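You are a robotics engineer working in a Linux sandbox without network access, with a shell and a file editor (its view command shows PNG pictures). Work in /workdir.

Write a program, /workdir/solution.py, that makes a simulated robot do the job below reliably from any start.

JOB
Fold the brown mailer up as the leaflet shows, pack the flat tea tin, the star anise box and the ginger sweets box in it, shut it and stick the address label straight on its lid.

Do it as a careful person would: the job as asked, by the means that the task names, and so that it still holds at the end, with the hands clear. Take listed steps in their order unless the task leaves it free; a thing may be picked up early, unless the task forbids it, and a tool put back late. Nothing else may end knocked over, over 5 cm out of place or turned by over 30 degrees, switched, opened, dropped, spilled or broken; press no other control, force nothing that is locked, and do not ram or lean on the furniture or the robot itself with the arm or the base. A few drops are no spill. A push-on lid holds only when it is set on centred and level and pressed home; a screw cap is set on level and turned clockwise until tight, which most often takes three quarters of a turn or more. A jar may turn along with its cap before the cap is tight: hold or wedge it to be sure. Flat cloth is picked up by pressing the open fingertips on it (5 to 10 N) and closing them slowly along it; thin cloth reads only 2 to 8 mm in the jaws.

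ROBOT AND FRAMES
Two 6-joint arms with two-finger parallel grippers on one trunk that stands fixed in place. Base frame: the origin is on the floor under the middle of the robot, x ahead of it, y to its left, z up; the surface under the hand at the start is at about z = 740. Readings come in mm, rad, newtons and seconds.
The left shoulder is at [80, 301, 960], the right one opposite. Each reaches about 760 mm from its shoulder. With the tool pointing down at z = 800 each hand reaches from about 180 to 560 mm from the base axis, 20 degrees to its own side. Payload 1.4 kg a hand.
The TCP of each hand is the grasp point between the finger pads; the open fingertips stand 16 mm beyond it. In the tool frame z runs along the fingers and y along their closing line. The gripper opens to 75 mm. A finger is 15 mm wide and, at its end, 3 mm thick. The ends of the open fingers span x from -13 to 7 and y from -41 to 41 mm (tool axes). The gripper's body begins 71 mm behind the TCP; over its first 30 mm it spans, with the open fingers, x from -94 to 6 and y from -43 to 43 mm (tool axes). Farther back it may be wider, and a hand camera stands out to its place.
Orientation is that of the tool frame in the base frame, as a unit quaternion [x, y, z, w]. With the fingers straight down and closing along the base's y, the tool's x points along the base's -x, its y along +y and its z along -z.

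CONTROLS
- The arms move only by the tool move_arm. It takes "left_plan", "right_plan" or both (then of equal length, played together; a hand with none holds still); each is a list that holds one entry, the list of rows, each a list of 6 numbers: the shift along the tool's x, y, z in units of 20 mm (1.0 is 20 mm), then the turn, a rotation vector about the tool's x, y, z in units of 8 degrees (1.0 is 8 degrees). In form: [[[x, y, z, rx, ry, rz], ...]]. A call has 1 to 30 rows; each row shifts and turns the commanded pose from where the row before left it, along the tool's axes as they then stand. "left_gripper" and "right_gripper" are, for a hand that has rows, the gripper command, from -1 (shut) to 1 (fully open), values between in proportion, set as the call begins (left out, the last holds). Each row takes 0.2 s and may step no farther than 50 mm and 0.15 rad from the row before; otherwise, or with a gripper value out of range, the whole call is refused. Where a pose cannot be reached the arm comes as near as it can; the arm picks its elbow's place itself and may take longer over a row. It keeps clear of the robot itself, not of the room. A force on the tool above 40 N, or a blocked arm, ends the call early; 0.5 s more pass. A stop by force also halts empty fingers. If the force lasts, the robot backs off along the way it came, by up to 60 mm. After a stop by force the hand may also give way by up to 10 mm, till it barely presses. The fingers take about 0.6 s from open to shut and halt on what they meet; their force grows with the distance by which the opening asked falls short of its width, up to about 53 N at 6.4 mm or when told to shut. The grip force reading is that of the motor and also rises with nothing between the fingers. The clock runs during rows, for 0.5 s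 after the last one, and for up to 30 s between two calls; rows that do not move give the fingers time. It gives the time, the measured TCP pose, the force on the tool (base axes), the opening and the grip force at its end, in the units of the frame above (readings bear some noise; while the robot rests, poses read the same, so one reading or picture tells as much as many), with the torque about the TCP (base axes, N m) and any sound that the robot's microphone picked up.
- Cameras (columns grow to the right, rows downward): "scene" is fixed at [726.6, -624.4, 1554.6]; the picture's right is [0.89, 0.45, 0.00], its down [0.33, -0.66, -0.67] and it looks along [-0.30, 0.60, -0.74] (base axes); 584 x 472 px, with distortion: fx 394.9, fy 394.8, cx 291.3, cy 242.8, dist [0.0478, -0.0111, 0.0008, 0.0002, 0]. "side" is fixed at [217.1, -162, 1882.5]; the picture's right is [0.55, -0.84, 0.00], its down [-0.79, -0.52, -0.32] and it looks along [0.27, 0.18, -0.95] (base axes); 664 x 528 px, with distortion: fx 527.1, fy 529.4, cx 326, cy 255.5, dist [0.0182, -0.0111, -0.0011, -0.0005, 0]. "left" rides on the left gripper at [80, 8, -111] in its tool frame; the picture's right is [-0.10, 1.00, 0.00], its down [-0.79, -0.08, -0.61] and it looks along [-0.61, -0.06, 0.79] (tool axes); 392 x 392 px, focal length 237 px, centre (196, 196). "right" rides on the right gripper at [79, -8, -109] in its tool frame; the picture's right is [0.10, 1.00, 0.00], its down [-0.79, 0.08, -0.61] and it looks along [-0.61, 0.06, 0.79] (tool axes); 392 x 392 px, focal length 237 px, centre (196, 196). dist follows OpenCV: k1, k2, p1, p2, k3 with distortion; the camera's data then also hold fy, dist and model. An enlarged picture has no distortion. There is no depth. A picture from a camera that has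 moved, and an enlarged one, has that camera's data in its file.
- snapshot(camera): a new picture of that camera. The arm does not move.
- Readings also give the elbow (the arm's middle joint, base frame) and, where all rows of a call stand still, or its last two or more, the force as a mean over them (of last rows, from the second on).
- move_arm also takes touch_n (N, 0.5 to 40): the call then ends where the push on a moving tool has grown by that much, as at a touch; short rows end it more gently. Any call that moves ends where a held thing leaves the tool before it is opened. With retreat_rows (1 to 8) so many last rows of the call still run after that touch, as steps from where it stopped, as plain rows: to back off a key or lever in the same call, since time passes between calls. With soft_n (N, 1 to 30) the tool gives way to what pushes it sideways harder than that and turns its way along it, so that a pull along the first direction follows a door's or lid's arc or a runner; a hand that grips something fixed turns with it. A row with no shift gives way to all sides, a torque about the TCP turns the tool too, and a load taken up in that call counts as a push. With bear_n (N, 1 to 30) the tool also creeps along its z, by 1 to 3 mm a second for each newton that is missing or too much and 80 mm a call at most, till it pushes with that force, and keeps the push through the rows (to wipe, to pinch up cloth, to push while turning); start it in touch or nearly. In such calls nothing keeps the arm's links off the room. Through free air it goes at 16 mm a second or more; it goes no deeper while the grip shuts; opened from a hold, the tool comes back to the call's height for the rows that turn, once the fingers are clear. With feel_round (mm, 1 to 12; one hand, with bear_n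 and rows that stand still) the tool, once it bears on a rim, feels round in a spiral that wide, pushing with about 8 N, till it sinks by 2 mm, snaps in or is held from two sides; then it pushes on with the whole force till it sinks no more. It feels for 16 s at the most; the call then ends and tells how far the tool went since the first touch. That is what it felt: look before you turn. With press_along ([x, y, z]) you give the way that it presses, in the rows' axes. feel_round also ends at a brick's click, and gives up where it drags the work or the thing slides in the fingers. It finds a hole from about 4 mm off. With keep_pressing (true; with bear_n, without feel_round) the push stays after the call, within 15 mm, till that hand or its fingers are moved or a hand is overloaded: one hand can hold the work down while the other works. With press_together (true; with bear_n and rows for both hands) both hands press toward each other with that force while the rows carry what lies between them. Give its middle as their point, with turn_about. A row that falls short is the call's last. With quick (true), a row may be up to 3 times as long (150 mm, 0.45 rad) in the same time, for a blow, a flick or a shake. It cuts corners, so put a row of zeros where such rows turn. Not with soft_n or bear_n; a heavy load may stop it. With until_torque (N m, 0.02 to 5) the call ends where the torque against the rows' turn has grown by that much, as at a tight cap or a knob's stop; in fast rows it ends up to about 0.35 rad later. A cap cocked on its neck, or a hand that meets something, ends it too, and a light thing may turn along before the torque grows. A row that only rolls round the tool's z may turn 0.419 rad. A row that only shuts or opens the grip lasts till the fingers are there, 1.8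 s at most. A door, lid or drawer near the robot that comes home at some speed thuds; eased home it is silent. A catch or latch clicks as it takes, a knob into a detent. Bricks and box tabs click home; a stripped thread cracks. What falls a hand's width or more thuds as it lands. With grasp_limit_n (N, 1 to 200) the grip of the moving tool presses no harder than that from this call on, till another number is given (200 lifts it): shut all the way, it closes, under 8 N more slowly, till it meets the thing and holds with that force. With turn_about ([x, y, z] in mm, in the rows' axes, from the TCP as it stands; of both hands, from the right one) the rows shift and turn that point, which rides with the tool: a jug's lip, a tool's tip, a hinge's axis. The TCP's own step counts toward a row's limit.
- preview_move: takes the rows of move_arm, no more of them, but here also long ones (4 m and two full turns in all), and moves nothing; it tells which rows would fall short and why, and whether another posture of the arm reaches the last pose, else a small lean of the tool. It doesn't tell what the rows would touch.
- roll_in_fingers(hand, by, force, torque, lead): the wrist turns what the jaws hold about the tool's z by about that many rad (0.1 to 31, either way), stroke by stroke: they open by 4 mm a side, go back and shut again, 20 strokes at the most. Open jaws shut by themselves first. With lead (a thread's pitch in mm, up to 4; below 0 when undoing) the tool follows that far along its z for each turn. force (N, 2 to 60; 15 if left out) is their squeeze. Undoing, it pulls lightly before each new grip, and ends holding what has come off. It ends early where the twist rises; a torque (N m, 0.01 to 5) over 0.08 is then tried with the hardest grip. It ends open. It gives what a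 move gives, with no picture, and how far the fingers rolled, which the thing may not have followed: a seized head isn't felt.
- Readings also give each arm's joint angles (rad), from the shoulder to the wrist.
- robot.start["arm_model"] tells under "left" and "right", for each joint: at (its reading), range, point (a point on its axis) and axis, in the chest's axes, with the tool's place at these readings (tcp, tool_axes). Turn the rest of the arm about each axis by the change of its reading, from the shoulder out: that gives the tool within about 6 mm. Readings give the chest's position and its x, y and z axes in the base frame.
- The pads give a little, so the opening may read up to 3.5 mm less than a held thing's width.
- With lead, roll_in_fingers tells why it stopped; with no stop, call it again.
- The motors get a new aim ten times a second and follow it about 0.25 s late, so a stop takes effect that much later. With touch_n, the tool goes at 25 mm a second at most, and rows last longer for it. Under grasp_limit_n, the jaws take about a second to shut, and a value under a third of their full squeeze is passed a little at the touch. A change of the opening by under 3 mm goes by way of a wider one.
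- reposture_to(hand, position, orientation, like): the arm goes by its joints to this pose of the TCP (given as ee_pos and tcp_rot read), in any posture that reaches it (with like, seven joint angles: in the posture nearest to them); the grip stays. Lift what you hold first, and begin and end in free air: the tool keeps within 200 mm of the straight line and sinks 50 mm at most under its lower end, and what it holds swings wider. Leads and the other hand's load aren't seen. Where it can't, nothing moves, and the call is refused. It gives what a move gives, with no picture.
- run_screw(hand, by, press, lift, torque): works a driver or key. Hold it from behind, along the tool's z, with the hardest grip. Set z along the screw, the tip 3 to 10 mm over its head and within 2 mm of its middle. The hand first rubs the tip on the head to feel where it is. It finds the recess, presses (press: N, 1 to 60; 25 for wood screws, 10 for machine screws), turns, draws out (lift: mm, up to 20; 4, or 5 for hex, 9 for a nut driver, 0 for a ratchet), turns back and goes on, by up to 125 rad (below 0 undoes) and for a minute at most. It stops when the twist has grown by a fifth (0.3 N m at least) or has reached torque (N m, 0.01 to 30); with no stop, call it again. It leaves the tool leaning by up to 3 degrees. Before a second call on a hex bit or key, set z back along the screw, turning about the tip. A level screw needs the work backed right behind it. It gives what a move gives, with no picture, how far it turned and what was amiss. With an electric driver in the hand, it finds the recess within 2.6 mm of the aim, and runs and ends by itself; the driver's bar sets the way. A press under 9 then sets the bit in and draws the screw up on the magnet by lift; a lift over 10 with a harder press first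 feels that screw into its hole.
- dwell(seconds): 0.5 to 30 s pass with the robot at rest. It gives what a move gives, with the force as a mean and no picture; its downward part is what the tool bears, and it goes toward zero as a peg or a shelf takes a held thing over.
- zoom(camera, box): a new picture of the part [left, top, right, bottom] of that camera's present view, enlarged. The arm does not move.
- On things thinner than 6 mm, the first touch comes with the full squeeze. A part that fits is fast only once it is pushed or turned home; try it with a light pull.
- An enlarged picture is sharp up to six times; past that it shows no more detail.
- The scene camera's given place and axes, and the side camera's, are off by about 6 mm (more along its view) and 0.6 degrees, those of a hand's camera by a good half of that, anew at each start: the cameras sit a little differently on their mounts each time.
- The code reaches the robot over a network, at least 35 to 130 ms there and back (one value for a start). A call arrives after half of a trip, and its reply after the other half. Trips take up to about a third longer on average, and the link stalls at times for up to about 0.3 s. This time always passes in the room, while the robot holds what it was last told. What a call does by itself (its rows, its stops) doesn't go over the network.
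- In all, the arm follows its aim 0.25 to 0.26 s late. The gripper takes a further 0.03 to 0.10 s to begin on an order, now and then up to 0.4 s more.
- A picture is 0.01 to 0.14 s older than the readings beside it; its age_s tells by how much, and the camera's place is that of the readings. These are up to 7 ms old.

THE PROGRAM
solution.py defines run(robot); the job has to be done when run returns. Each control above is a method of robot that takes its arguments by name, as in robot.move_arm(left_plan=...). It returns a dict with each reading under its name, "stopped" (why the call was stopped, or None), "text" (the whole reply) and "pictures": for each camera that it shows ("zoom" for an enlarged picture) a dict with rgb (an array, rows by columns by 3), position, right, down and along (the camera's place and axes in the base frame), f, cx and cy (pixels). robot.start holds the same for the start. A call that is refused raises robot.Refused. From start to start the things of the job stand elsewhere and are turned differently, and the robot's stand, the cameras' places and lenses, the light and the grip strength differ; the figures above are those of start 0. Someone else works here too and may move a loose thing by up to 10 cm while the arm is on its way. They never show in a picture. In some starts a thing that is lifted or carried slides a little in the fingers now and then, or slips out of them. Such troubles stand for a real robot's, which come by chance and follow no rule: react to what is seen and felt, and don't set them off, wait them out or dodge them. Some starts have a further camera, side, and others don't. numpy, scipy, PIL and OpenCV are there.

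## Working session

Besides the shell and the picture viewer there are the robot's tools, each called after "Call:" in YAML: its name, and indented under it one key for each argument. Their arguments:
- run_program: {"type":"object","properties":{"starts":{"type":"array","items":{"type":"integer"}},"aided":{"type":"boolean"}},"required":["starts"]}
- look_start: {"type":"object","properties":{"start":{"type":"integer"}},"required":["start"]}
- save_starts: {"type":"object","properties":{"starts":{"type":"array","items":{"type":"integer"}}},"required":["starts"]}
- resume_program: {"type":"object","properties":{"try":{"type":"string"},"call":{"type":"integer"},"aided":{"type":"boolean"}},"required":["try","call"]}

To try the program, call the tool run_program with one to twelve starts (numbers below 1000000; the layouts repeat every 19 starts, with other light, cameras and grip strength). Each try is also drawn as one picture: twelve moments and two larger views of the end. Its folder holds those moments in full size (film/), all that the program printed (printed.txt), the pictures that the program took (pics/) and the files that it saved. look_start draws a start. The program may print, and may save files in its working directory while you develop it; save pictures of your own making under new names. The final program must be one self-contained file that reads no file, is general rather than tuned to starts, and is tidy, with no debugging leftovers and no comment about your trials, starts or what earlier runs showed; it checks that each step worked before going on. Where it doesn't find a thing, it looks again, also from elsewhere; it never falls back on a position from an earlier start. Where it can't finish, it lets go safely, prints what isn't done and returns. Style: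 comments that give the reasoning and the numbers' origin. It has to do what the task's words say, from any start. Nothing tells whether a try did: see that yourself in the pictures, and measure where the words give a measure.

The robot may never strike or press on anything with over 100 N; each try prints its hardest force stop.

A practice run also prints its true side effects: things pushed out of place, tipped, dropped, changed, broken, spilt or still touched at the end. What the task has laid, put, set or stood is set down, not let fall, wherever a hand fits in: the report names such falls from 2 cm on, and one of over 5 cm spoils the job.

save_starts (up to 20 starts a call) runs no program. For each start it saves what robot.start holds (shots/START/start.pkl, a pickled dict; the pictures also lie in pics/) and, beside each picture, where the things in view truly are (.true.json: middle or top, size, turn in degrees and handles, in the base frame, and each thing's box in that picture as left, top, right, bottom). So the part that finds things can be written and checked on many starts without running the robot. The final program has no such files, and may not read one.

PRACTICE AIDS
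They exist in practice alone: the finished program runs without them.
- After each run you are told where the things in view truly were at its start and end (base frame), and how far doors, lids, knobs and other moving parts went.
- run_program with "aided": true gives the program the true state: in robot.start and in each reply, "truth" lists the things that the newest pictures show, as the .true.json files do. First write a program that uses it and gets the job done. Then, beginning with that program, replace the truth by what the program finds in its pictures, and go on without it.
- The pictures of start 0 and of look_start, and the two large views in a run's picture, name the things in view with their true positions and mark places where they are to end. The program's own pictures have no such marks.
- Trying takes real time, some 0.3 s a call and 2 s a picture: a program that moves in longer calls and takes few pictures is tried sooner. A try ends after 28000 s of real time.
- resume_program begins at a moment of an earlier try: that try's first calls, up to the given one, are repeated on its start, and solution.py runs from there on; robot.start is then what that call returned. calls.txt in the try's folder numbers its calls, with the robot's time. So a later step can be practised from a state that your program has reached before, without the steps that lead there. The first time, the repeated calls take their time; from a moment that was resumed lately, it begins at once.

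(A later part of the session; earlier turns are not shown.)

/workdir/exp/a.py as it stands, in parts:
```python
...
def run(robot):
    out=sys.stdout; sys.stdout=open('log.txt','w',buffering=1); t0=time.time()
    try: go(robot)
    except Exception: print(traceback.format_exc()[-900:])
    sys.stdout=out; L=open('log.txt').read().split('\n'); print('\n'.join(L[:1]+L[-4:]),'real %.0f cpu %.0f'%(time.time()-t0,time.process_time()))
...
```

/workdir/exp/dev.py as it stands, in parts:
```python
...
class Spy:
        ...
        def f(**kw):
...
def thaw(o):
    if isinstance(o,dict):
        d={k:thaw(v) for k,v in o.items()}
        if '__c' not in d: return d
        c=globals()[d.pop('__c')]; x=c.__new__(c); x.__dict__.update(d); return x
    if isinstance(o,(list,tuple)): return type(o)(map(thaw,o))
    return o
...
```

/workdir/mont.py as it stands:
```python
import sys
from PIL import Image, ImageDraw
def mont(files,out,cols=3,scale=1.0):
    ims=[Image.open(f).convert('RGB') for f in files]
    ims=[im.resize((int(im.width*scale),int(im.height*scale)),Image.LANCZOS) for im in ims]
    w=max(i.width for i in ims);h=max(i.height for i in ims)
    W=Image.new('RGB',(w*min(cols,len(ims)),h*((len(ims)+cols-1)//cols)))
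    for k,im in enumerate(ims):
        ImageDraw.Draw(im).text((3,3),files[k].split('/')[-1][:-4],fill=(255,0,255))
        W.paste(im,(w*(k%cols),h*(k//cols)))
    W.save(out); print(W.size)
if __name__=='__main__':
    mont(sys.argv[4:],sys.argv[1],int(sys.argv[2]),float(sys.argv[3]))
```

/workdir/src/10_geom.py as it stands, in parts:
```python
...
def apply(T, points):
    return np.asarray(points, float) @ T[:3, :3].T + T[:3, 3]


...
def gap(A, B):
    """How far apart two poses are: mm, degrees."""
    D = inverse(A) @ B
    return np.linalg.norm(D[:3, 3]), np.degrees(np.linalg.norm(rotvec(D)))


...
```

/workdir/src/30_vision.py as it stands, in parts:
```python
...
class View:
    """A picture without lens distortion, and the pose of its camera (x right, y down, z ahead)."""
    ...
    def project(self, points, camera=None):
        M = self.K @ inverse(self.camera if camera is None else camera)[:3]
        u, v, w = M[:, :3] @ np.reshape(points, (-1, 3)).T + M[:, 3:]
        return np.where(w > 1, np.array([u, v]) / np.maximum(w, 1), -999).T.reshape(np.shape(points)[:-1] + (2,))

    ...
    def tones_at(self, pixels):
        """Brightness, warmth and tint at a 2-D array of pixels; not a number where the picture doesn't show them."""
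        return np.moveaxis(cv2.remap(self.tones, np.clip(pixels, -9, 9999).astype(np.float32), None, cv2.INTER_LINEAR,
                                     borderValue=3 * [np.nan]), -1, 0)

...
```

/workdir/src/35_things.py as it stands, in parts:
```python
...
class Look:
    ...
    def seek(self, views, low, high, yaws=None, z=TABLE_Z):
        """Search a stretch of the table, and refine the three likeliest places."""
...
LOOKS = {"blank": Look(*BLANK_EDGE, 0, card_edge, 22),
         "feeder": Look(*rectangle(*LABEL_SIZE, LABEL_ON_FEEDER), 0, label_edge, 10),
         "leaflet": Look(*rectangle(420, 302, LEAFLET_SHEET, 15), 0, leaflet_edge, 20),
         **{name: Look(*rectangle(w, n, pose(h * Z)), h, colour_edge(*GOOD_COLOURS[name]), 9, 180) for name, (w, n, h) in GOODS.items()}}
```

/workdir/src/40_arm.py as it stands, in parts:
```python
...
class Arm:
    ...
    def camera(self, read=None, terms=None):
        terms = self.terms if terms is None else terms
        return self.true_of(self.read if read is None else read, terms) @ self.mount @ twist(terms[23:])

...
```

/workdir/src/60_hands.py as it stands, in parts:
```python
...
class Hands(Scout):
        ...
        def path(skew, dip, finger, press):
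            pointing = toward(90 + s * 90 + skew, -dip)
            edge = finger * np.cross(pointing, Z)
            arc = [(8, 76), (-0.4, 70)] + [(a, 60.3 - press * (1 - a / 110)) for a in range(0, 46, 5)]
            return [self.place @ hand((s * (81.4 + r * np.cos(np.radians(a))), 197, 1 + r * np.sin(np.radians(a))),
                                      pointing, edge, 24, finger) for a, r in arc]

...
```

```bash
cd /workdir && for s in 41 47 56 54; do echo "=== $s"; cat runs/048_start$s/log.txt | cut -c1-200; done
```

```text
=== 41
tag 231606-1048
    blank [46.3 10.6]
    found star a err 5,-5,0 sh 72,0,89,13
    found ginger err 6,-6,0 sh 78,65,55,73
    found flat t err 6,-6,0 sh 76,57,23,54
  #24 right hand out of reach, approached as far as the arm can: row 16 (row 16: the arm would meet the robot's body; short by 3.0 mm and 0.105 rad)
  #25 right hand out of reach, approached as far as the arm can: row 1 (row 1: the arm would meet the robot's body; short by 10.0 mm and 0.105 rad)
    found feeder err 10,-5,0 sh 43,84,87,36
    found leafle at 666,-454,-71 sh 0,23,18,29
  #58 right hand out of reach, approached as far as the arm can: row 2 (row 2: the arm would meet the robot's body; short by 2.0 mm and 0.122 rad)
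  #59 right hand out of reach, approached as far as the arm can: row 1 (row 1: the arm would meet the robot's body; short by 7.0 mm and 0.052 rad)
  #60 right hand out of reach, approached as far as the arm can: row 1 (row 1: the arm would meet the robot's body; short by 8.0 mm and 0.087 rad)
#84 look: box 358,-37,741 y-121
l4/2.5 l4/1.0 l3/0.5 r13/2.5 r7/1.4 r3/0.2 l1/0.2 l2/0.2 l2/0.4 l2/0.4 l1/0.1 l1/0.2 l2/0.2 l1/0.2 l1/0.1 l2/0.2 r0/0.2 r2/0.3 r2/0.4 r1/0.1 r1/0.3 r1/0.2 r0/0.1 r1/0.2 r1/0.1 r0/0.0
#85 == get_bearings t=166:
    found star a err 6,-5,0 sh 95
#90 gripped: |l tip -209,-144,28 err 1,-0,-1 F -1,1,-3 op 44.5
    found star a err 6,-6,1 sh 99
    found ginger err 7,-4,0 sh 91
#101 gripped: |l tip -341,-47,27 err 1,-0,-2 F -0,0,-4 op 47.2
    found ginger err 7,-5,1 sh 93
    found flat t err 11,-7,-0 sh 55
    found flat t err 7,-8,-1 sh 57
#117 gripped: |l tip -315,39,26 err 0,-1,-2 F -2,6,-2 op 51.4
    found flat t err 8,-4,0 sh 72
  #128 stopped in row 3 (right hand): the force on the tool passed its limit at 40 N
#139 look: box 396,26,742 y-113
  #144 stopped in row 7 (right hand): the force on the tool passed its limit at 41 N
#156 look: box 438,83,741 y-96
#173 look: box 435,86,742 y-94
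#190 look: box 434,87,742 y-93
#207 look: box 433,88,742 y-93
TROUBLE lay_out the blank did not slide to the work place []
#208 == end t=384: box 433,88,742 y-93
=== 47
tag 231605-1553
    blank [44.5  7.6]
    found star a err 20,-4,-1 sh 60,70,51,57
    found ginger err 20,-4,-1 sh 64,57,57,59
    found flat t err 17,-1,0 sh 58,31,59,41
    found feeder err 8,1,-0 sh 77,59,79,47
    found leafle at 843,-393,-92 sh 37,21,11,24
#84 look: box 420,-100,741 y-52
l29/3.8 l7/0.4 l2/1.8 r27/4.2 r5/1.7 r8/3.5 l1/0.3 l2/0.2 l1/0.3 l2/0.2 l1/0.2 l1/0.2 l1/0.3 l1/0.3 l0/0.1 l1/0.3 r3/0.5 r2/0.4 r2/0.4 r3/0.5 r2/0.1 r1/0.4 r1/0.4 r2/0.1 r1/0.1 r2/0.1
#85 == get_bearings t=173:
    found flat t err 16,-2,-1 sh 79
#90 gripped: |l tip -222,152,26 err 2,-0,-3 F 3,1,-3 op 51.5
    found flat t err 21,-3,-1 sh 94
    found star a err 20,-4,-1 sh 94
#101 gripped: |l tip -312,309,26 err 0,-0,-2 F 0,-1,-1 op 44.7
    found star a err 21,-3,-1 sh 96
    found ginger err 19,-3,-1 sh 84
#112 gripped: |l tip -174,279,26 err -0,-0,-2 F 1,1,-2 op 47.3
    found ginger err 23,-5,-0 sh 86
#135 look: box 421,-27,742 y-63
  #141 stopped in row 4 (right hand): the force on the tool passed its limit at 40 N
#152 look: box 426,55,742 y-73
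#169 look: box 429,86,742 y-78
#170 == lay_out t=311:
#181 look:
#193 look: Lwing=1
#205 look: box 429,87,742 y-78
#217 look:
#229 look:
#241 look:
TROUBLE raise_walls no edge of the blank came off the table ['lift_wing']
#242 == end t=474: box 429,87,742 y-78
=== 56
tag 231605-3252
    blank [36.8 34.7]
    found star a err 1,-7,2 sh 64,49,65,17
    found ginger err 2,-7,1 sh 62,69,15,62
    found flat t err -0,-10,-0 sh 0,33,69,0
    found feeder err 4,-5,1 sh 93,73,87,85
    found leafle at 789,-169,-90 sh 38,17,17,26
#81 look: box 496,230,741 y164
l10/1.0 l7/1.4 l3/0.7 r10/3.1 r5/1.3 r2/0.4 l1/0.2 l2/0.6 l1/0.2 l1/0.3 l0/0.2 l1/0.2 l0/0.1 l1/0.2 l1/0.2 l1/0.4 r4/0.2 r1/0.3 r2/0.2 r1/0.1 r2/0.2 r1/0.2 r2/0.3 r1/0.2 r1/0.1 r2/0.2
#82 == get_bearings t=174:
    found ginger err 3,-5,1 sh 80
#87 gripped: |l tip -1,-194,28 err -0,1,-1 F 7,4,-0 op 47.3
    found ginger err 3,-7,1 sh 80
#110 look: box 471,302,741 y-173
#127 look: box 449,292,742 y-137
#144 look: box 440,215,742 y-127
#161 look: box 433,233,741 y-118
#178 look: box 406,182,742 y-103
#195 look: box 428,119,742 y-87
#212 look: box 429,142,742 y-84
#228 look: box 430,113,742 y-83
TROUBLE lay_out the blank did not slide to the work place []
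#229 == end t=425: box 430,113,742 y-83
=== 54
tag 231605-5071
    blank [37.1 15.1]
    found star a err -2,-1,-0 sh 71,0,84,0
    found ginger err -2,-4,-1 sh 66,30,43,53
    found flat t err -2,-3,-1 sh 76,3,42,42
    found feeder err -5,-3,-1 sh 0,72,84,0
    found leafle at 718,-534,-79 sh 19,9,12,27
#87 look: box 362,-35,741 y-116
l12/5.9 l8/3.1 l2/0.4 r4/0.3 r3/1.1 r4/0.7 l2/0.3 l1/0.6 l1/0.4 l1/0.2 l3/0.3 l1/0.3 l2/0.2 l1/0.3 l2/0.5 l0/0.2 r1/0.2 r2/0.2 r1/0.2 r2/0.0 r1/0.1 r1/0.2 r1/0.2 r1/0.2 r2/0.5 r2/0.4
#88 == get_bearings t=196:
    found star a err -5,-3,-1 sh 95
#93 gripped: |l tip -256,-191,28 err 1,-0,-0 F 0,-0,-3 op 44.6
    found star a err -2,-3,-0 sh 96
    found flat t err -0,-7,0 sh 31
    found flat t err 1,-4,2 sh 19,0,48,57
    found flat t err -26,60,1 sh 19
    found flat t err -1,-5,-0 sh 23,0,46,55
    found flat t err -25,60,1 sh 20
    found flat t err 2,-4,3 sh 15,0,48,55
    found flat t err -1,-6,-0 sh 33
    found flat t err 2,-3,3 sh 13,0,48,56
    found flat t err -0,-6,-0 sh 33
    found flat t err 1,-3,3 sh 13,0,51,56
    found flat t err -24,4,-90 sh 24
    found flat t err 2,-4,3 sh 15,0,47,57
    found flat t err -1,-6,-4 sh 25
    found flat t err 2,-2,4 sh 12,0,53,54
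TROUBLE lay_out the flat tea tin could not be picked up ['clear_table', 'transfer', 'take']
#156 == end t=310: box 362,-35,741 y-116
```

```bash
cd /workdir && sed -n '124,175p' runs/048_start41/calls.txt | cut -c1-210; ls runs/048_start41 runs/048_start41/film; cat ed.py zs.sh mk.sh
```

```text
124 233.9 s move_arm
125 236.2 s move_arm
126 239.5 s move_arm
127 241.8 s move_arm
128 243.0 s move_arm
129 247.0 s move_arm
130 248.1 s move_arm
131 249.1 s move_arm
132 250.5 s move_arm
133 251.9 s move_arm
134 255.4 s move_arm
135 258.9 s move_arm
136 259.0 s snapshot
137 259.1 s snapshot
138 259.2 s zoom
139 259.4 s zoom
140 263.7 s move_arm
141 265.9 s move_arm
142 269.2 s move_arm
143 271.4 s move_arm
144 273.4 s move_arm
145 277.3 s move_arm
146 279.3 s move_arm
147 280.4 s move_arm
148 281.4 s move_arm
149 282.8 s move_arm
150 284.2 s move_arm
151 287.5 s move_arm
152 291.8 s move_arm
153 291.9 s snapshot
154 292.0 s snapshot
155 292.1 s zoom
156 292.3 s zoom
157 296.6 s move_arm
158 298.6 s move_arm
159 302.0 s move_arm
160 304.3 s move_arm
161 306.9 s move_arm
162 308.3 s move_arm
163 309.8 s move_arm
164 311.0 s move_arm
165 312.2 s move_arm
166 313.6 s move_arm
167 315.0 s move_arm
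168 318.3 s move_arm
169 321.9 s move_arm
170 321.9 s snapshot
171 322.1 s snapshot
172 322.2 s zoom
173 322.3 s zoom
174 326.4 s move_arm
175 328.4 s move_arm
runs/048_start41:
calls.txt
film
film.png
log.txt
pics
printed.txt
solution.py

runs/048_start41/film:
00_0s.png
01_23s.png
02_37s.png
03_57s.png
04_81s.png
05_112s.png
06_139s.png
07_174s.png
08_208s.png
09_264s.png
10_312s.png
11_384s.png
def sub(f,a,b):
    import glob
    f=glob.glob('/workdir/src/%s*'%f)[0] if f[0].isdigit() else f
    s=open(f).read(); assert s.count(a)==1,(a,s.count(a)); open(f,'w').write(s.replace(a,b))
def between(f,a,b,new):
    import glob
    f=glob.glob('/workdir/src/%s*'%f)[0] if f[0].isdigit() else f
    s=open(f).read(); i=s.index(a); j=s.index(b,i) if b else len(s); open(f,'w').write(s[:i]+new+s[j:])
#!/bin/sh
# montage of the last run's zooms: zs.sh cols scale [sed-range]
cd /workdir; d=${D:-$(ls -dt runs/* | head -1)}; python3 mont.py v/a.png $1 $2 $(ls $d/pics/*.png | grep -v /000_ | sed -n "${3:-1,\$}p")
#!/bin/sh
cd /workdir; cat src/[0-8]*.py exp/dev.py "$@" > solution.py && python3 -m py_compile solution.py
```

```bash
cd /workdir && cat st.py lib.py dry.py; ls state | wc -l
```

```text
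"""st.py RUN side calls... : aim vs reading from saved states"""
import sys
exec(open('lib.py').read())
run=glob.glob(f'runs/{int(sys.argv[1].split(":")[0]):03d}_*'+('t'+sys.argv[1].split(":")[1] if ':' in sys.argv[1] else ''))[0]; side=sys.argv[2]
for c in sys.argv[3:]:
    t=[float(l.split()[1]) for l in open(run+'/calls.txt') if l.split()[0]==c][0]
    fs=[f for f in glob.glob('state/*.pkl') if abs(float(os.path.basename(f).split('_')[0])-t)<0.45 and pickle.load(open(f,'rb'))[0]==int(c)]
    n,st=pickle.load(open(max(fs,key=os.path.getmtime),'rb')); st=thaw(st); a=st['arms'][side]; B=inverse(st['place'])
    print(c,'tip',apply(B@a.pose,TIP),'goal',apply(B@a.goal,TIP),'q',np.degrees(joints_for(side,a.aim)[0]),'dq',np.degrees(joints_for(side,a.read)[0]-joints_for(side,a.aim)[0]),a.force)
import glob
exec(''.join(open(f).read() for f in sorted(glob.glob('/workdir/src/[0-8]*.py'))+['/workdir/exp/dev.py']))
"""dry.py RUN[:START] CALL : run solution.py against ideal kinematics from a saved state"""
import sys,re
exec(open('solution.py').read()); DRY=True
t=[float(l.split()[1]) for l in open(glob.glob(f'runs/{int(sys.argv[1].split(":")[0]):03d}_*'+('t'+sys.argv[1].split(":")[1] if ':' in sys.argv[1] else ''))[0]+'/calls.txt') if l.split()[0]==sys.argv[2]][0]
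fs=[f for f in glob.glob('state/*.pkl') if abs(float(os.path.basename(f).split('_')[0])-t)<0.45 and pickle.load(open(f,'rb'))[0]==int(sys.argv[2])]
n,st=pickle.load(open(max(fs,key=os.path.getmtime),'rb')); st=thaw(st)
class Mock:
    class Refused(Exception): pass
    def __init__(s):
        s.T={h:st['arms'][h].read for h in SIDES}; s.op={h:st['arms'][h].opening for h in SIDES}; s.t=t; s.n=n
        s.truth=st['last_reply'].get('truth',[]); s.start=s.reply(); s.T={h:st['arms'][h].aim for h in SIDES}
    def reply(s):
        r={'time':s.t,'text':'click','stopped':None,'truth':s.truth,'pictures':{}}
        for h in SIDES: r.update({h+'_ee_pos':s.T[h][:3,3],h+'_tcp_rot':Rotation.from_matrix(s.T[h][:3,:3]).as_quat(),h+'_opening':s.op[h],h+'_force':[0,0,0]})
        return r
    def move_arm(s,**k):
        s.n+=1; w={}
        for i in range(len((k.get('left_plan') or k['right_plan'])[0])):
            for h in SIDES:
                if h+'_plan' in k:
                    r=np.array(k[h+'_plan'][0][i]); assert np.linalg.norm(r[:3])<2.5 and np.linalg.norm(r[3:])<1.074,r
                    s.T[h]=s.T[h]@twist(np.r_[r[:3]*20,np.radians(r[3:]*8)])
                    if h+'_gripper' in k: s.op[h]=round((k[h+'_gripper']+1)*37.5,1)
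                    v=joints_for(h,s.T[h])[1]
                    if v<0: w[h+' room']=min(w.get(h+' room',0),round(v,1))
            s.t+=.2
        if w: print(f'  !! #{s.n}',{a:float(b) for a,b in w.items()})
        s.t+=.6; return s.reply()
    def dwell(s,seconds): s.n+=1; s.t+=seconds; return s.reply()
    def zoom(s,**k): s.n+=1; return {}
t0=time.time(); m=Mock(); run(m); print('dry ok: %d calls, %.0f s, cpu %.0f'%(m.n-n,m.t-t,time.time()-t0))
955
```

```bash
cd /workdir && export OMP_NUM_THREADS=1; python3 st.py 48:41 right 127 128 129 130 143 144 145 159 160 161 162 163 164 165; python3 st.py 48:41 left 157 158 160 161 162 163 164 165; python3 st.py 48:50 right 134 135 136;  python3 st.py 48:50 left 151 152 153 252 253; python3 st.py 48:47 right 140 141
```

```text
127 tip [61.3 89.   2.8] goal [72.5 85.3 -4. ] q [ 18.9  30.1 128.    0.    5.9 -47.2] dq [ 0.1 -0.5 -0.4 -1.5  1.1 -0.7] [ 1.3 -1.2  9.7]
128 tip [55.2 87.4  4.5] goal [55.2 87.4  4.5] q [ 20.1  30.5 124.5   2.5   6.4 -48. ] dq [0. 0. 0. 0. 0. 0.] [-0.3 -0.7  3.6]
129 tip [-36.9  95.2   3.3] goal [-43.6  97.2   4.5] q [ 27.5  43.6  99.3  14.    3.8 -55. ] dq [-0.1 -0.1 -0.1  1.8 -0.3  0.5] [-6.1 -5.7  7.5]
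130 tip [-44.4  96.6   3.3] goal [-50.2  99.2   4.4] q [ 27.7  44.7  97.1  15.    3.7 -55.2] dq [ 0.  -0.  -0.2  1.7 -0.2  0.4] [-4.7 -4.2  6.7]
143 tip [80.1 13.2  1.7] goal [89.   9.9 -5. ] q [ 33.9  32.3 123.7   1.8   0.4 -61. ] dq [ 0.1 -0.5 -0.6 -0.6  0.3 -0.7] [-3.9 -5.  20.3]
144 tip [73.3 13.1  1.9] goal [73.3 13.1  1.9] q [ 34.4  36.4 111.3  16.2   1.2 -60.8] dq [0. 0. 0. 0. 0. 0.] [ 2.8 -0.9 14.2]
145 tip [24.  30.3  0.7] goal [-10.3  53.    1.9] q [ 35.6  52.5  80.4  31.1   0.9 -62.1] dq [-0.1 -0.6  0.6  8.6  0.9  1.3] [-9.4 -9.7 16.6]
159 tip [131.2 -16.6  22.5] goal [129.3 -14.8  27. ] q [ 32.   31.9 115.2   7.7   2.1 -60.2] dq [ 0.3  0.3  0.7 -0.8 -0.7 -0.1] [-0.7 -0.2  2.2]
160 tip [125.  -18.4   0.9] goal [132.  -24.2  -5.8] q [ 33.3  37.  114.8   6.    0.6 -60.4] dq [-0.  -0.8  0.4 -2.1  0.5 -0.8] [-3.4 -6.4 23.9]
161 tip [124.8 -17.4  -1.3] goal [130.5  -7.6  -8.7] q [ 32.   39.7 110.1   8.5   0.6 -59.3] dq [ 0.  -1.3  0.7  0.7  3.3 -0.5] [-8.8 -8.6 29.4]
162 tip [124.5 -15.7  -3.3] goal [124.6  11.4  -8.7] q [ 31.   42.6 104.5  11.3   1.  -58.3] dq [ 0.  -1.2  0.7  4.6  5.3  0.1] [-10.6  -7.5  31.7]
163 tip [124.8 -13.8  -3.3] goal [119.   28.7  -8.8] q [ 30.2  45.3  99.   14.    1.2 -57.5] dq [ 0.2 -1.5  0.8  8.4  6.4  0. ] [-12.9  -9.4  32.9]
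164 tip [125.3 -11.6  -3. ] goal [113.   44.2  -8.8] q [ 29.6  48.   93.7  16.6   1.4 -57. ] dq [ 0.1 -1.6  0.9 11.5  7.4  0.3] [-14.2  -8.   35.2]
165 tip [123.7 -16.   -0.2] goal [133.7 -14.1 -10.3] q [ 29.6  47.   95.   28.6   7.2 -56.2] dq [-0.1 -1.2  0.4 -0.7  3.1 -0.4] [ 0.6 -2.  23.9]
157 tip [-144.4  -19.9   25.7] goal [-144.1  -16.9   27. ] q [ -1.1  30.2 118.7  12.4 -12.   29.6] dq [-0.3 -0.1  0.2  0.5  0.9 -0.1] [-4.2  0.3  0.6]
158 tip [-137.1  -18.1    2.8] goal [-139.9  -25.7   -3.6] q [ -2.6  34.6 119.8   8.8  -9.8  30.2] dq [ 0.1 -0.6 -0.2 -0.9 -1.1  0.4] [ 0.1  2.3 13.9]
160 tip [-137.1  -17.8    2.7] goal [-139.9  -25.7   -3.6] q [ -2.6  34.6 119.8   8.8  -9.8  30.2] dq [ 0.1 -0.6 -0.1 -1.1 -1.2  0.4] [-0.4  2.2 12.1]
161 tip [-138.7  -53.1    3.6] goal [-138.8  -76.    -3.3] q [ -2.4  27.5 132.8   3.2  -9.4  29.7] dq [ 0.1 -0.1 -0.6 -4.2 -0.7  0.5] [ 6.9 -1.   2.1]
162 tip [-140.2  -66.9    1.6] goal [-134.1  -88.8   -3.3] q [ -3.1  25.7 136.2   1.5  -9.1  30.4] dq [ 0.1 -0.2 -0.3 -4.3  1.4  0.2] [4.9 1.5 3.7]
163 tip [-139.6  -66.6    1.2] goal [-127.9  -87.9   -3.3] q [ -4.4  25.8 136.1   1.4  -8.8  31.6] dq [ 0.3 -0.4 -0.3 -3.9  2.8 -0.5] [ 1.   8.2 13.3]
164 tip [-139.1  -66.2    1.2] goal [-122.3  -87.2   -3.3] q [ -5.5  25.8 136.    1.2  -8.4  32.7] dq [ 0.5 -0.7 -0.3 -3.6  4.1 -1. ] [ 0.  9. 14.]
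165 tip [-141.8  -65.4    1.3] goal [-142.6  -78.    -4.8] q [ -4.9  25.6 136.2  -0.8  -3.3  31. ] dq [-0.1 -0.5 -0.6 -1.4 -0.1  0.6] [-2.9  1.5 13.4]
134 tip [137.6  28.7   2.8] goal [147.3  21.4  -4.7] q [ 35.6  29.9 127.8  -2.5  -0.9 -61.3] dq [-0.1 -0.5 -0.4 -1.6  0.8 -0.5] [-2.3 -2.2  7.9]
135 tip [87.5 44.4  3. ] goal [87.5 44.4  3. ] q [ 39.6  39.5 105.1  14.8  -1.7 -63.3] dq [0. 0. 0. 0. 0. 0.] [0.1 0.1 5.6]
136 tip [48.8 64.2  1.6] goal [32.9 75.8  2.9] q [ 41.4  50.4  84.1  24.9  -2.2 -65. ] dq [-0.  -0.5  0.3  4.2 -0.4  0.9] [-5.5 -6.5 11. ]
151 tip [-79.8  13.5   2.2] goal [-80.3   5.6  -2.4] q [  2.5  27.8 130.7   0.8 -12.1  29.3] dq [ 0.3 -0.4 -0.3 -1.  -0.8  0.2] [-1.7  0.2 10.9]
152 tip [-65.8  20.9   3.1] goal [-65.8  20.9   3.1] q [ -1.6  28.6 126.4   4.1  -8.5  32.4] dq [0. 0. 0. 0. 0. 0.] [0.3 0.1 6. ]
153 tip [-46.8  31.9   1.2] goal [-31.1  45.3   3.1] q [ -7.2  32.4 119.4   6.4  -6.8  37.8] dq [ 0.3 -0.5 -0.2  4.3  3.7 -1.7] [-8.2 10.6 24.6]
252 tip [ -67.5 -137.9   20.4] goal [ -65.9 -134.5   24.3] q [-41.4   4.  167.5 -28.6  10.4 -41. ] dq [-0.7  1.1 -0.3  0.6  0.7  0.8] [ 1.9 -0.1  2.4]
253 tip [ -71.9 -126.8    2.6] goal [ -71.9 -126.8    2.6] q [-39.5  14.7 166.8 -37.8  10.5 -42.7] dq [0. 0. 0. 0. 0. 0.] [-0.5  0.4 -0.5]
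140 tip [-29.9  10.6   1.5] goal [-48.2  -5.   -7.8] q [ 43.4  39.5 109.    6.5  -5.  -65.1] dq [-0.8 -0.8 -1.2  0.4 -4.8  1.1] [ -1.  -12.2  22.7]
141 tip [-35.2  16.5   4.8] goal [-35.2  16.5   4.8] q [ 44.2  39.  106.3   7.6 -12.8 -65.5] dq [0. 0. 0. 0. 0. 0.] [-1.7 -2.9  4.8]
```

```bash
cd /workdir && ls runs/048_start54/pics | grep png | tail -42 | tr '\n' ' '; echo; ls runs/048_start50/pics | grep png | sed -n '44,66p' | tr '\n' ' '
```

```text
104_right.png 107_left.png 108_right.png 109_zoom.png 110_zoom.png 113_left.png 123_left.png 126_left.png 127_scene.png 128_side.png 130_left.png 132_left.png 135_left.png 136_scene.png 137_side.png 139_left.png 141_left.png 144_left.png 145_scene.png 146_side.png 148_left.png 150_left.png 153_left.png 154_scene.png 155_side.png 157_left.png 159_left.png 161_left.png 162_scene.png 163_side.png 165_left.png 167_left.png 169_left.png 170_scene.png 171_side.png 173_left.png 175_left.png 177_left.png 178_scene.png 179_side.png 181_left.png 183_left.png 
103_left.png 104_right.png 105_zoom.png 106_zoom.png 109_left.png 119_left.png 121_left.png 122_scene.png 123_side.png 125_left.png 127_left.png 130_left.png 131_scene.png 132_side.png 134_left.png 136_left.png 138_left.png 139_scene.png 140_side.png 142_left.png 144_left.png 146_left.png 156_left.png 
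```

```bash
cd /workdir && python3 mont.py v/a.png 3 1.2 runs/048_start54/pics/{126_left,135_left,130_left}.png runs/048_start50/pics/{121_left,146_left,156_left}.png
```

```text
(1410, 940)
```

View /workdir/v/a.png

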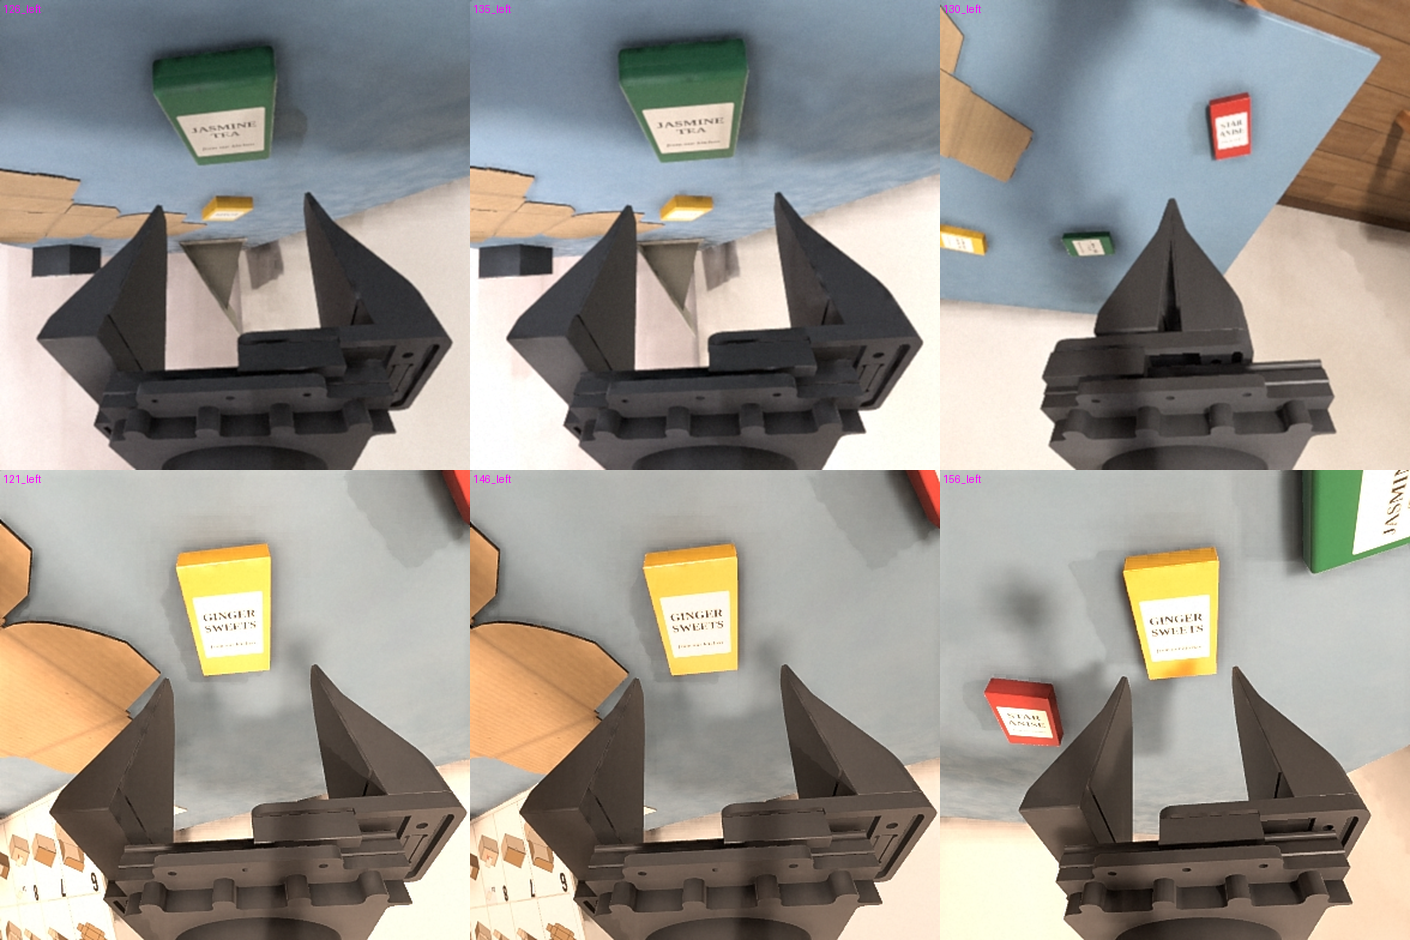

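```bash
cd /workdir && export OMP_NUM_THREADS=1; cat >> lib.py <<'E'
def state_at(run,c):
    r,s=run.split(':'); run=glob.glob(f'/workdir/runs/{int(r):03d}_start{s}')[0]
    t=[float(l.split()[1]) for l in open(run+'/calls.txt') if l.split()[0]==str(c)][0]
    fs=[f for f in glob.glob('/workdir/state/*.pkl') if abs(float(os.path.basename(f).split('_')[0])-t)<0.45 and pickle.load(open(f,'rb'))[0]==int(c)]
    return thaw(pickle.load(open(max(fs,key=os.path.getmtime),'rb'))[1])
def picture(f):
    import json
    d=json.load(open(f[:-4]+'.json')); d['rgb']=cv2.imread(f)[...,::-1]; return d
E
cat runs/048_start54/pics/126_left.json | head -c 600; grep -n snapshot runs/048_start54/calls.txt | sed -n '34,46p' | tr '\n' ';'; grep -n snapshot runs/048_start50/calls.txt | sed -n '34,44p'| tr '\n' ';'
```

```text
{"position": [600.8, 421.5, 831.0], "right": [0.9793, 0.1421, 0.1438], "down": [-0.1194, -0.1669, 0.9787], "along": [0.1631, -0.9757, -0.1465], "f": 236.7, "cx": 196.0, "cy": 196.0, "age_s": 0.036}75:75 172.1 s snapshot;77:77 177.3 s snapshot;79:79 182.2 s snapshot;82:82 189.8 s snapshot;84:84 193.9 s snapshot;85:85 194.0 s snapshot;90:90 201.4 s snapshot;99:99 213.8 s snapshot;101:101 217.6 s snapshot;102:102 217.8 s snapshot;103:103 217.9 s snapshot;105:105 223.5 s snapshot;107:107 225.2 s snapshot;71:71 153.1 s snapshot;73:73 157.9 s snapshot;75:75 162.8 s snapshot;78:78 171.2 s snapshot;80:80 177.3 s snapshot;81:81 177.3 s snapshot;86:86 182.5 s snapshot;95:95 194.3 s snapshot;97:97 196.7 s snapshot;98:98 196.9 s snapshot;99:99 197.0 s snapshot;
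```

```bash
cd /workdir && export OMP_NUM_THREADS=1; cat > /tmp/t.py <<'E'
exec(open('lib.py').read())
ims=[]
for run,c,f,name in (('48:54',100,'runs/048_start54/pics/126_left.png','flat tea tin'),('48:50',96,'runs/048_start50/pics/121_left.png','ginger sweets box')):
    st=state_at(run,c); v=View(picture(f),st['gains']['left']); v.camera=st['arms']['left'].camera()
    print(st['gains']['left']*100, gap(v.given,st['arms']['left'].read@st['arms']['left'].mount))
    near=st['things'][name]
    T,sh=LOOKS[name].seek([v],near[:2,3]-110,near[:2,3]+110); print(sh)
    im=cv2.resize(np.clip(v.rgb,0,255).astype(np.uint8)[...,::-1],None,fx=2,fy=2)
    L=LOOKS[name]
    for p in np.r_[v.project(apply(T,L.points)),v.project(apply(T,L.points*(1,1,0)))]: cv2.circle(im,(int(p[0]*2+1),int(p[1]*2+1)),1,(255,0,255),-1)
    ims.append(im[:450])
    for d in(-3,3): print(d,(v.tones_at(v.project(apply(T,L.points+d*L.normals))[None])[:,0,::3]*100).round())
cv2.imwrite('v/a.png',np.hstack(ims))
E
python3 /tmp/t.py
```

```text
[69.5 68.3 61.9] (np.float64(1.8233782707770056), np.float64(0.17886312010228925))
[0.3]
-3 [[444. 430. 429. 424. 415. 423. 449. 449. 444. 403. 399. 401. 460. 461. 465.]
 [  3.  15.  17.  17.  15.   7.  22.  21.  20.   4.   1.   2.  -3.  -3.  -3.]
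 [ 12.  17.  19.  21.  23.  30.  14.  13.  15.  35.  40.  36.   8.   9.   9.]]
3 [[451. 430. 408. 404. 402. 472. 462. 444. 423. 418. 391. 409. 464. 468. 471.]
 [ -6.  -5.   3.   4.  -1.  -9. -10. -11. -11. -10.  -9.  -0.  -9.  -8.  -8.]
 [  5.   5.   4.   6.   5.   5.   5.   5.   5.   5.  37.  25.   5.   4.   4.]]
[64.2 68.5 70.5] (np.float64(1.0942015227842021), np.float64(0.03539794623401524))
[0.3]
-3 [[491. 494. 494. 494. 489. 493. 494. 491. 485. 490. 487. 487. 496. 494.]
 [ 67.  56.  57.  58.  73.  61.  57.  65.  82.  69.  77.  78.  53.  56.]
 [ 36.  32.  34.  34.  39.  34.  33.  35.  42.  38.  40.  41.  31.  32.]]
3 [[474. 466. 469. 471. 472. 467. 464. 464. 461. 461. 462. 461. 482. 470.]
 [ -5.  -2.  -2.  -4.  -4.  -2.  -2.  -4.  -4. 128. 127. 127.  -5.  -2.]
 [  2.   2.   2.   3.   2.   2.   3.   2.   2.  39.  41.  38.   3.   3.]]
```

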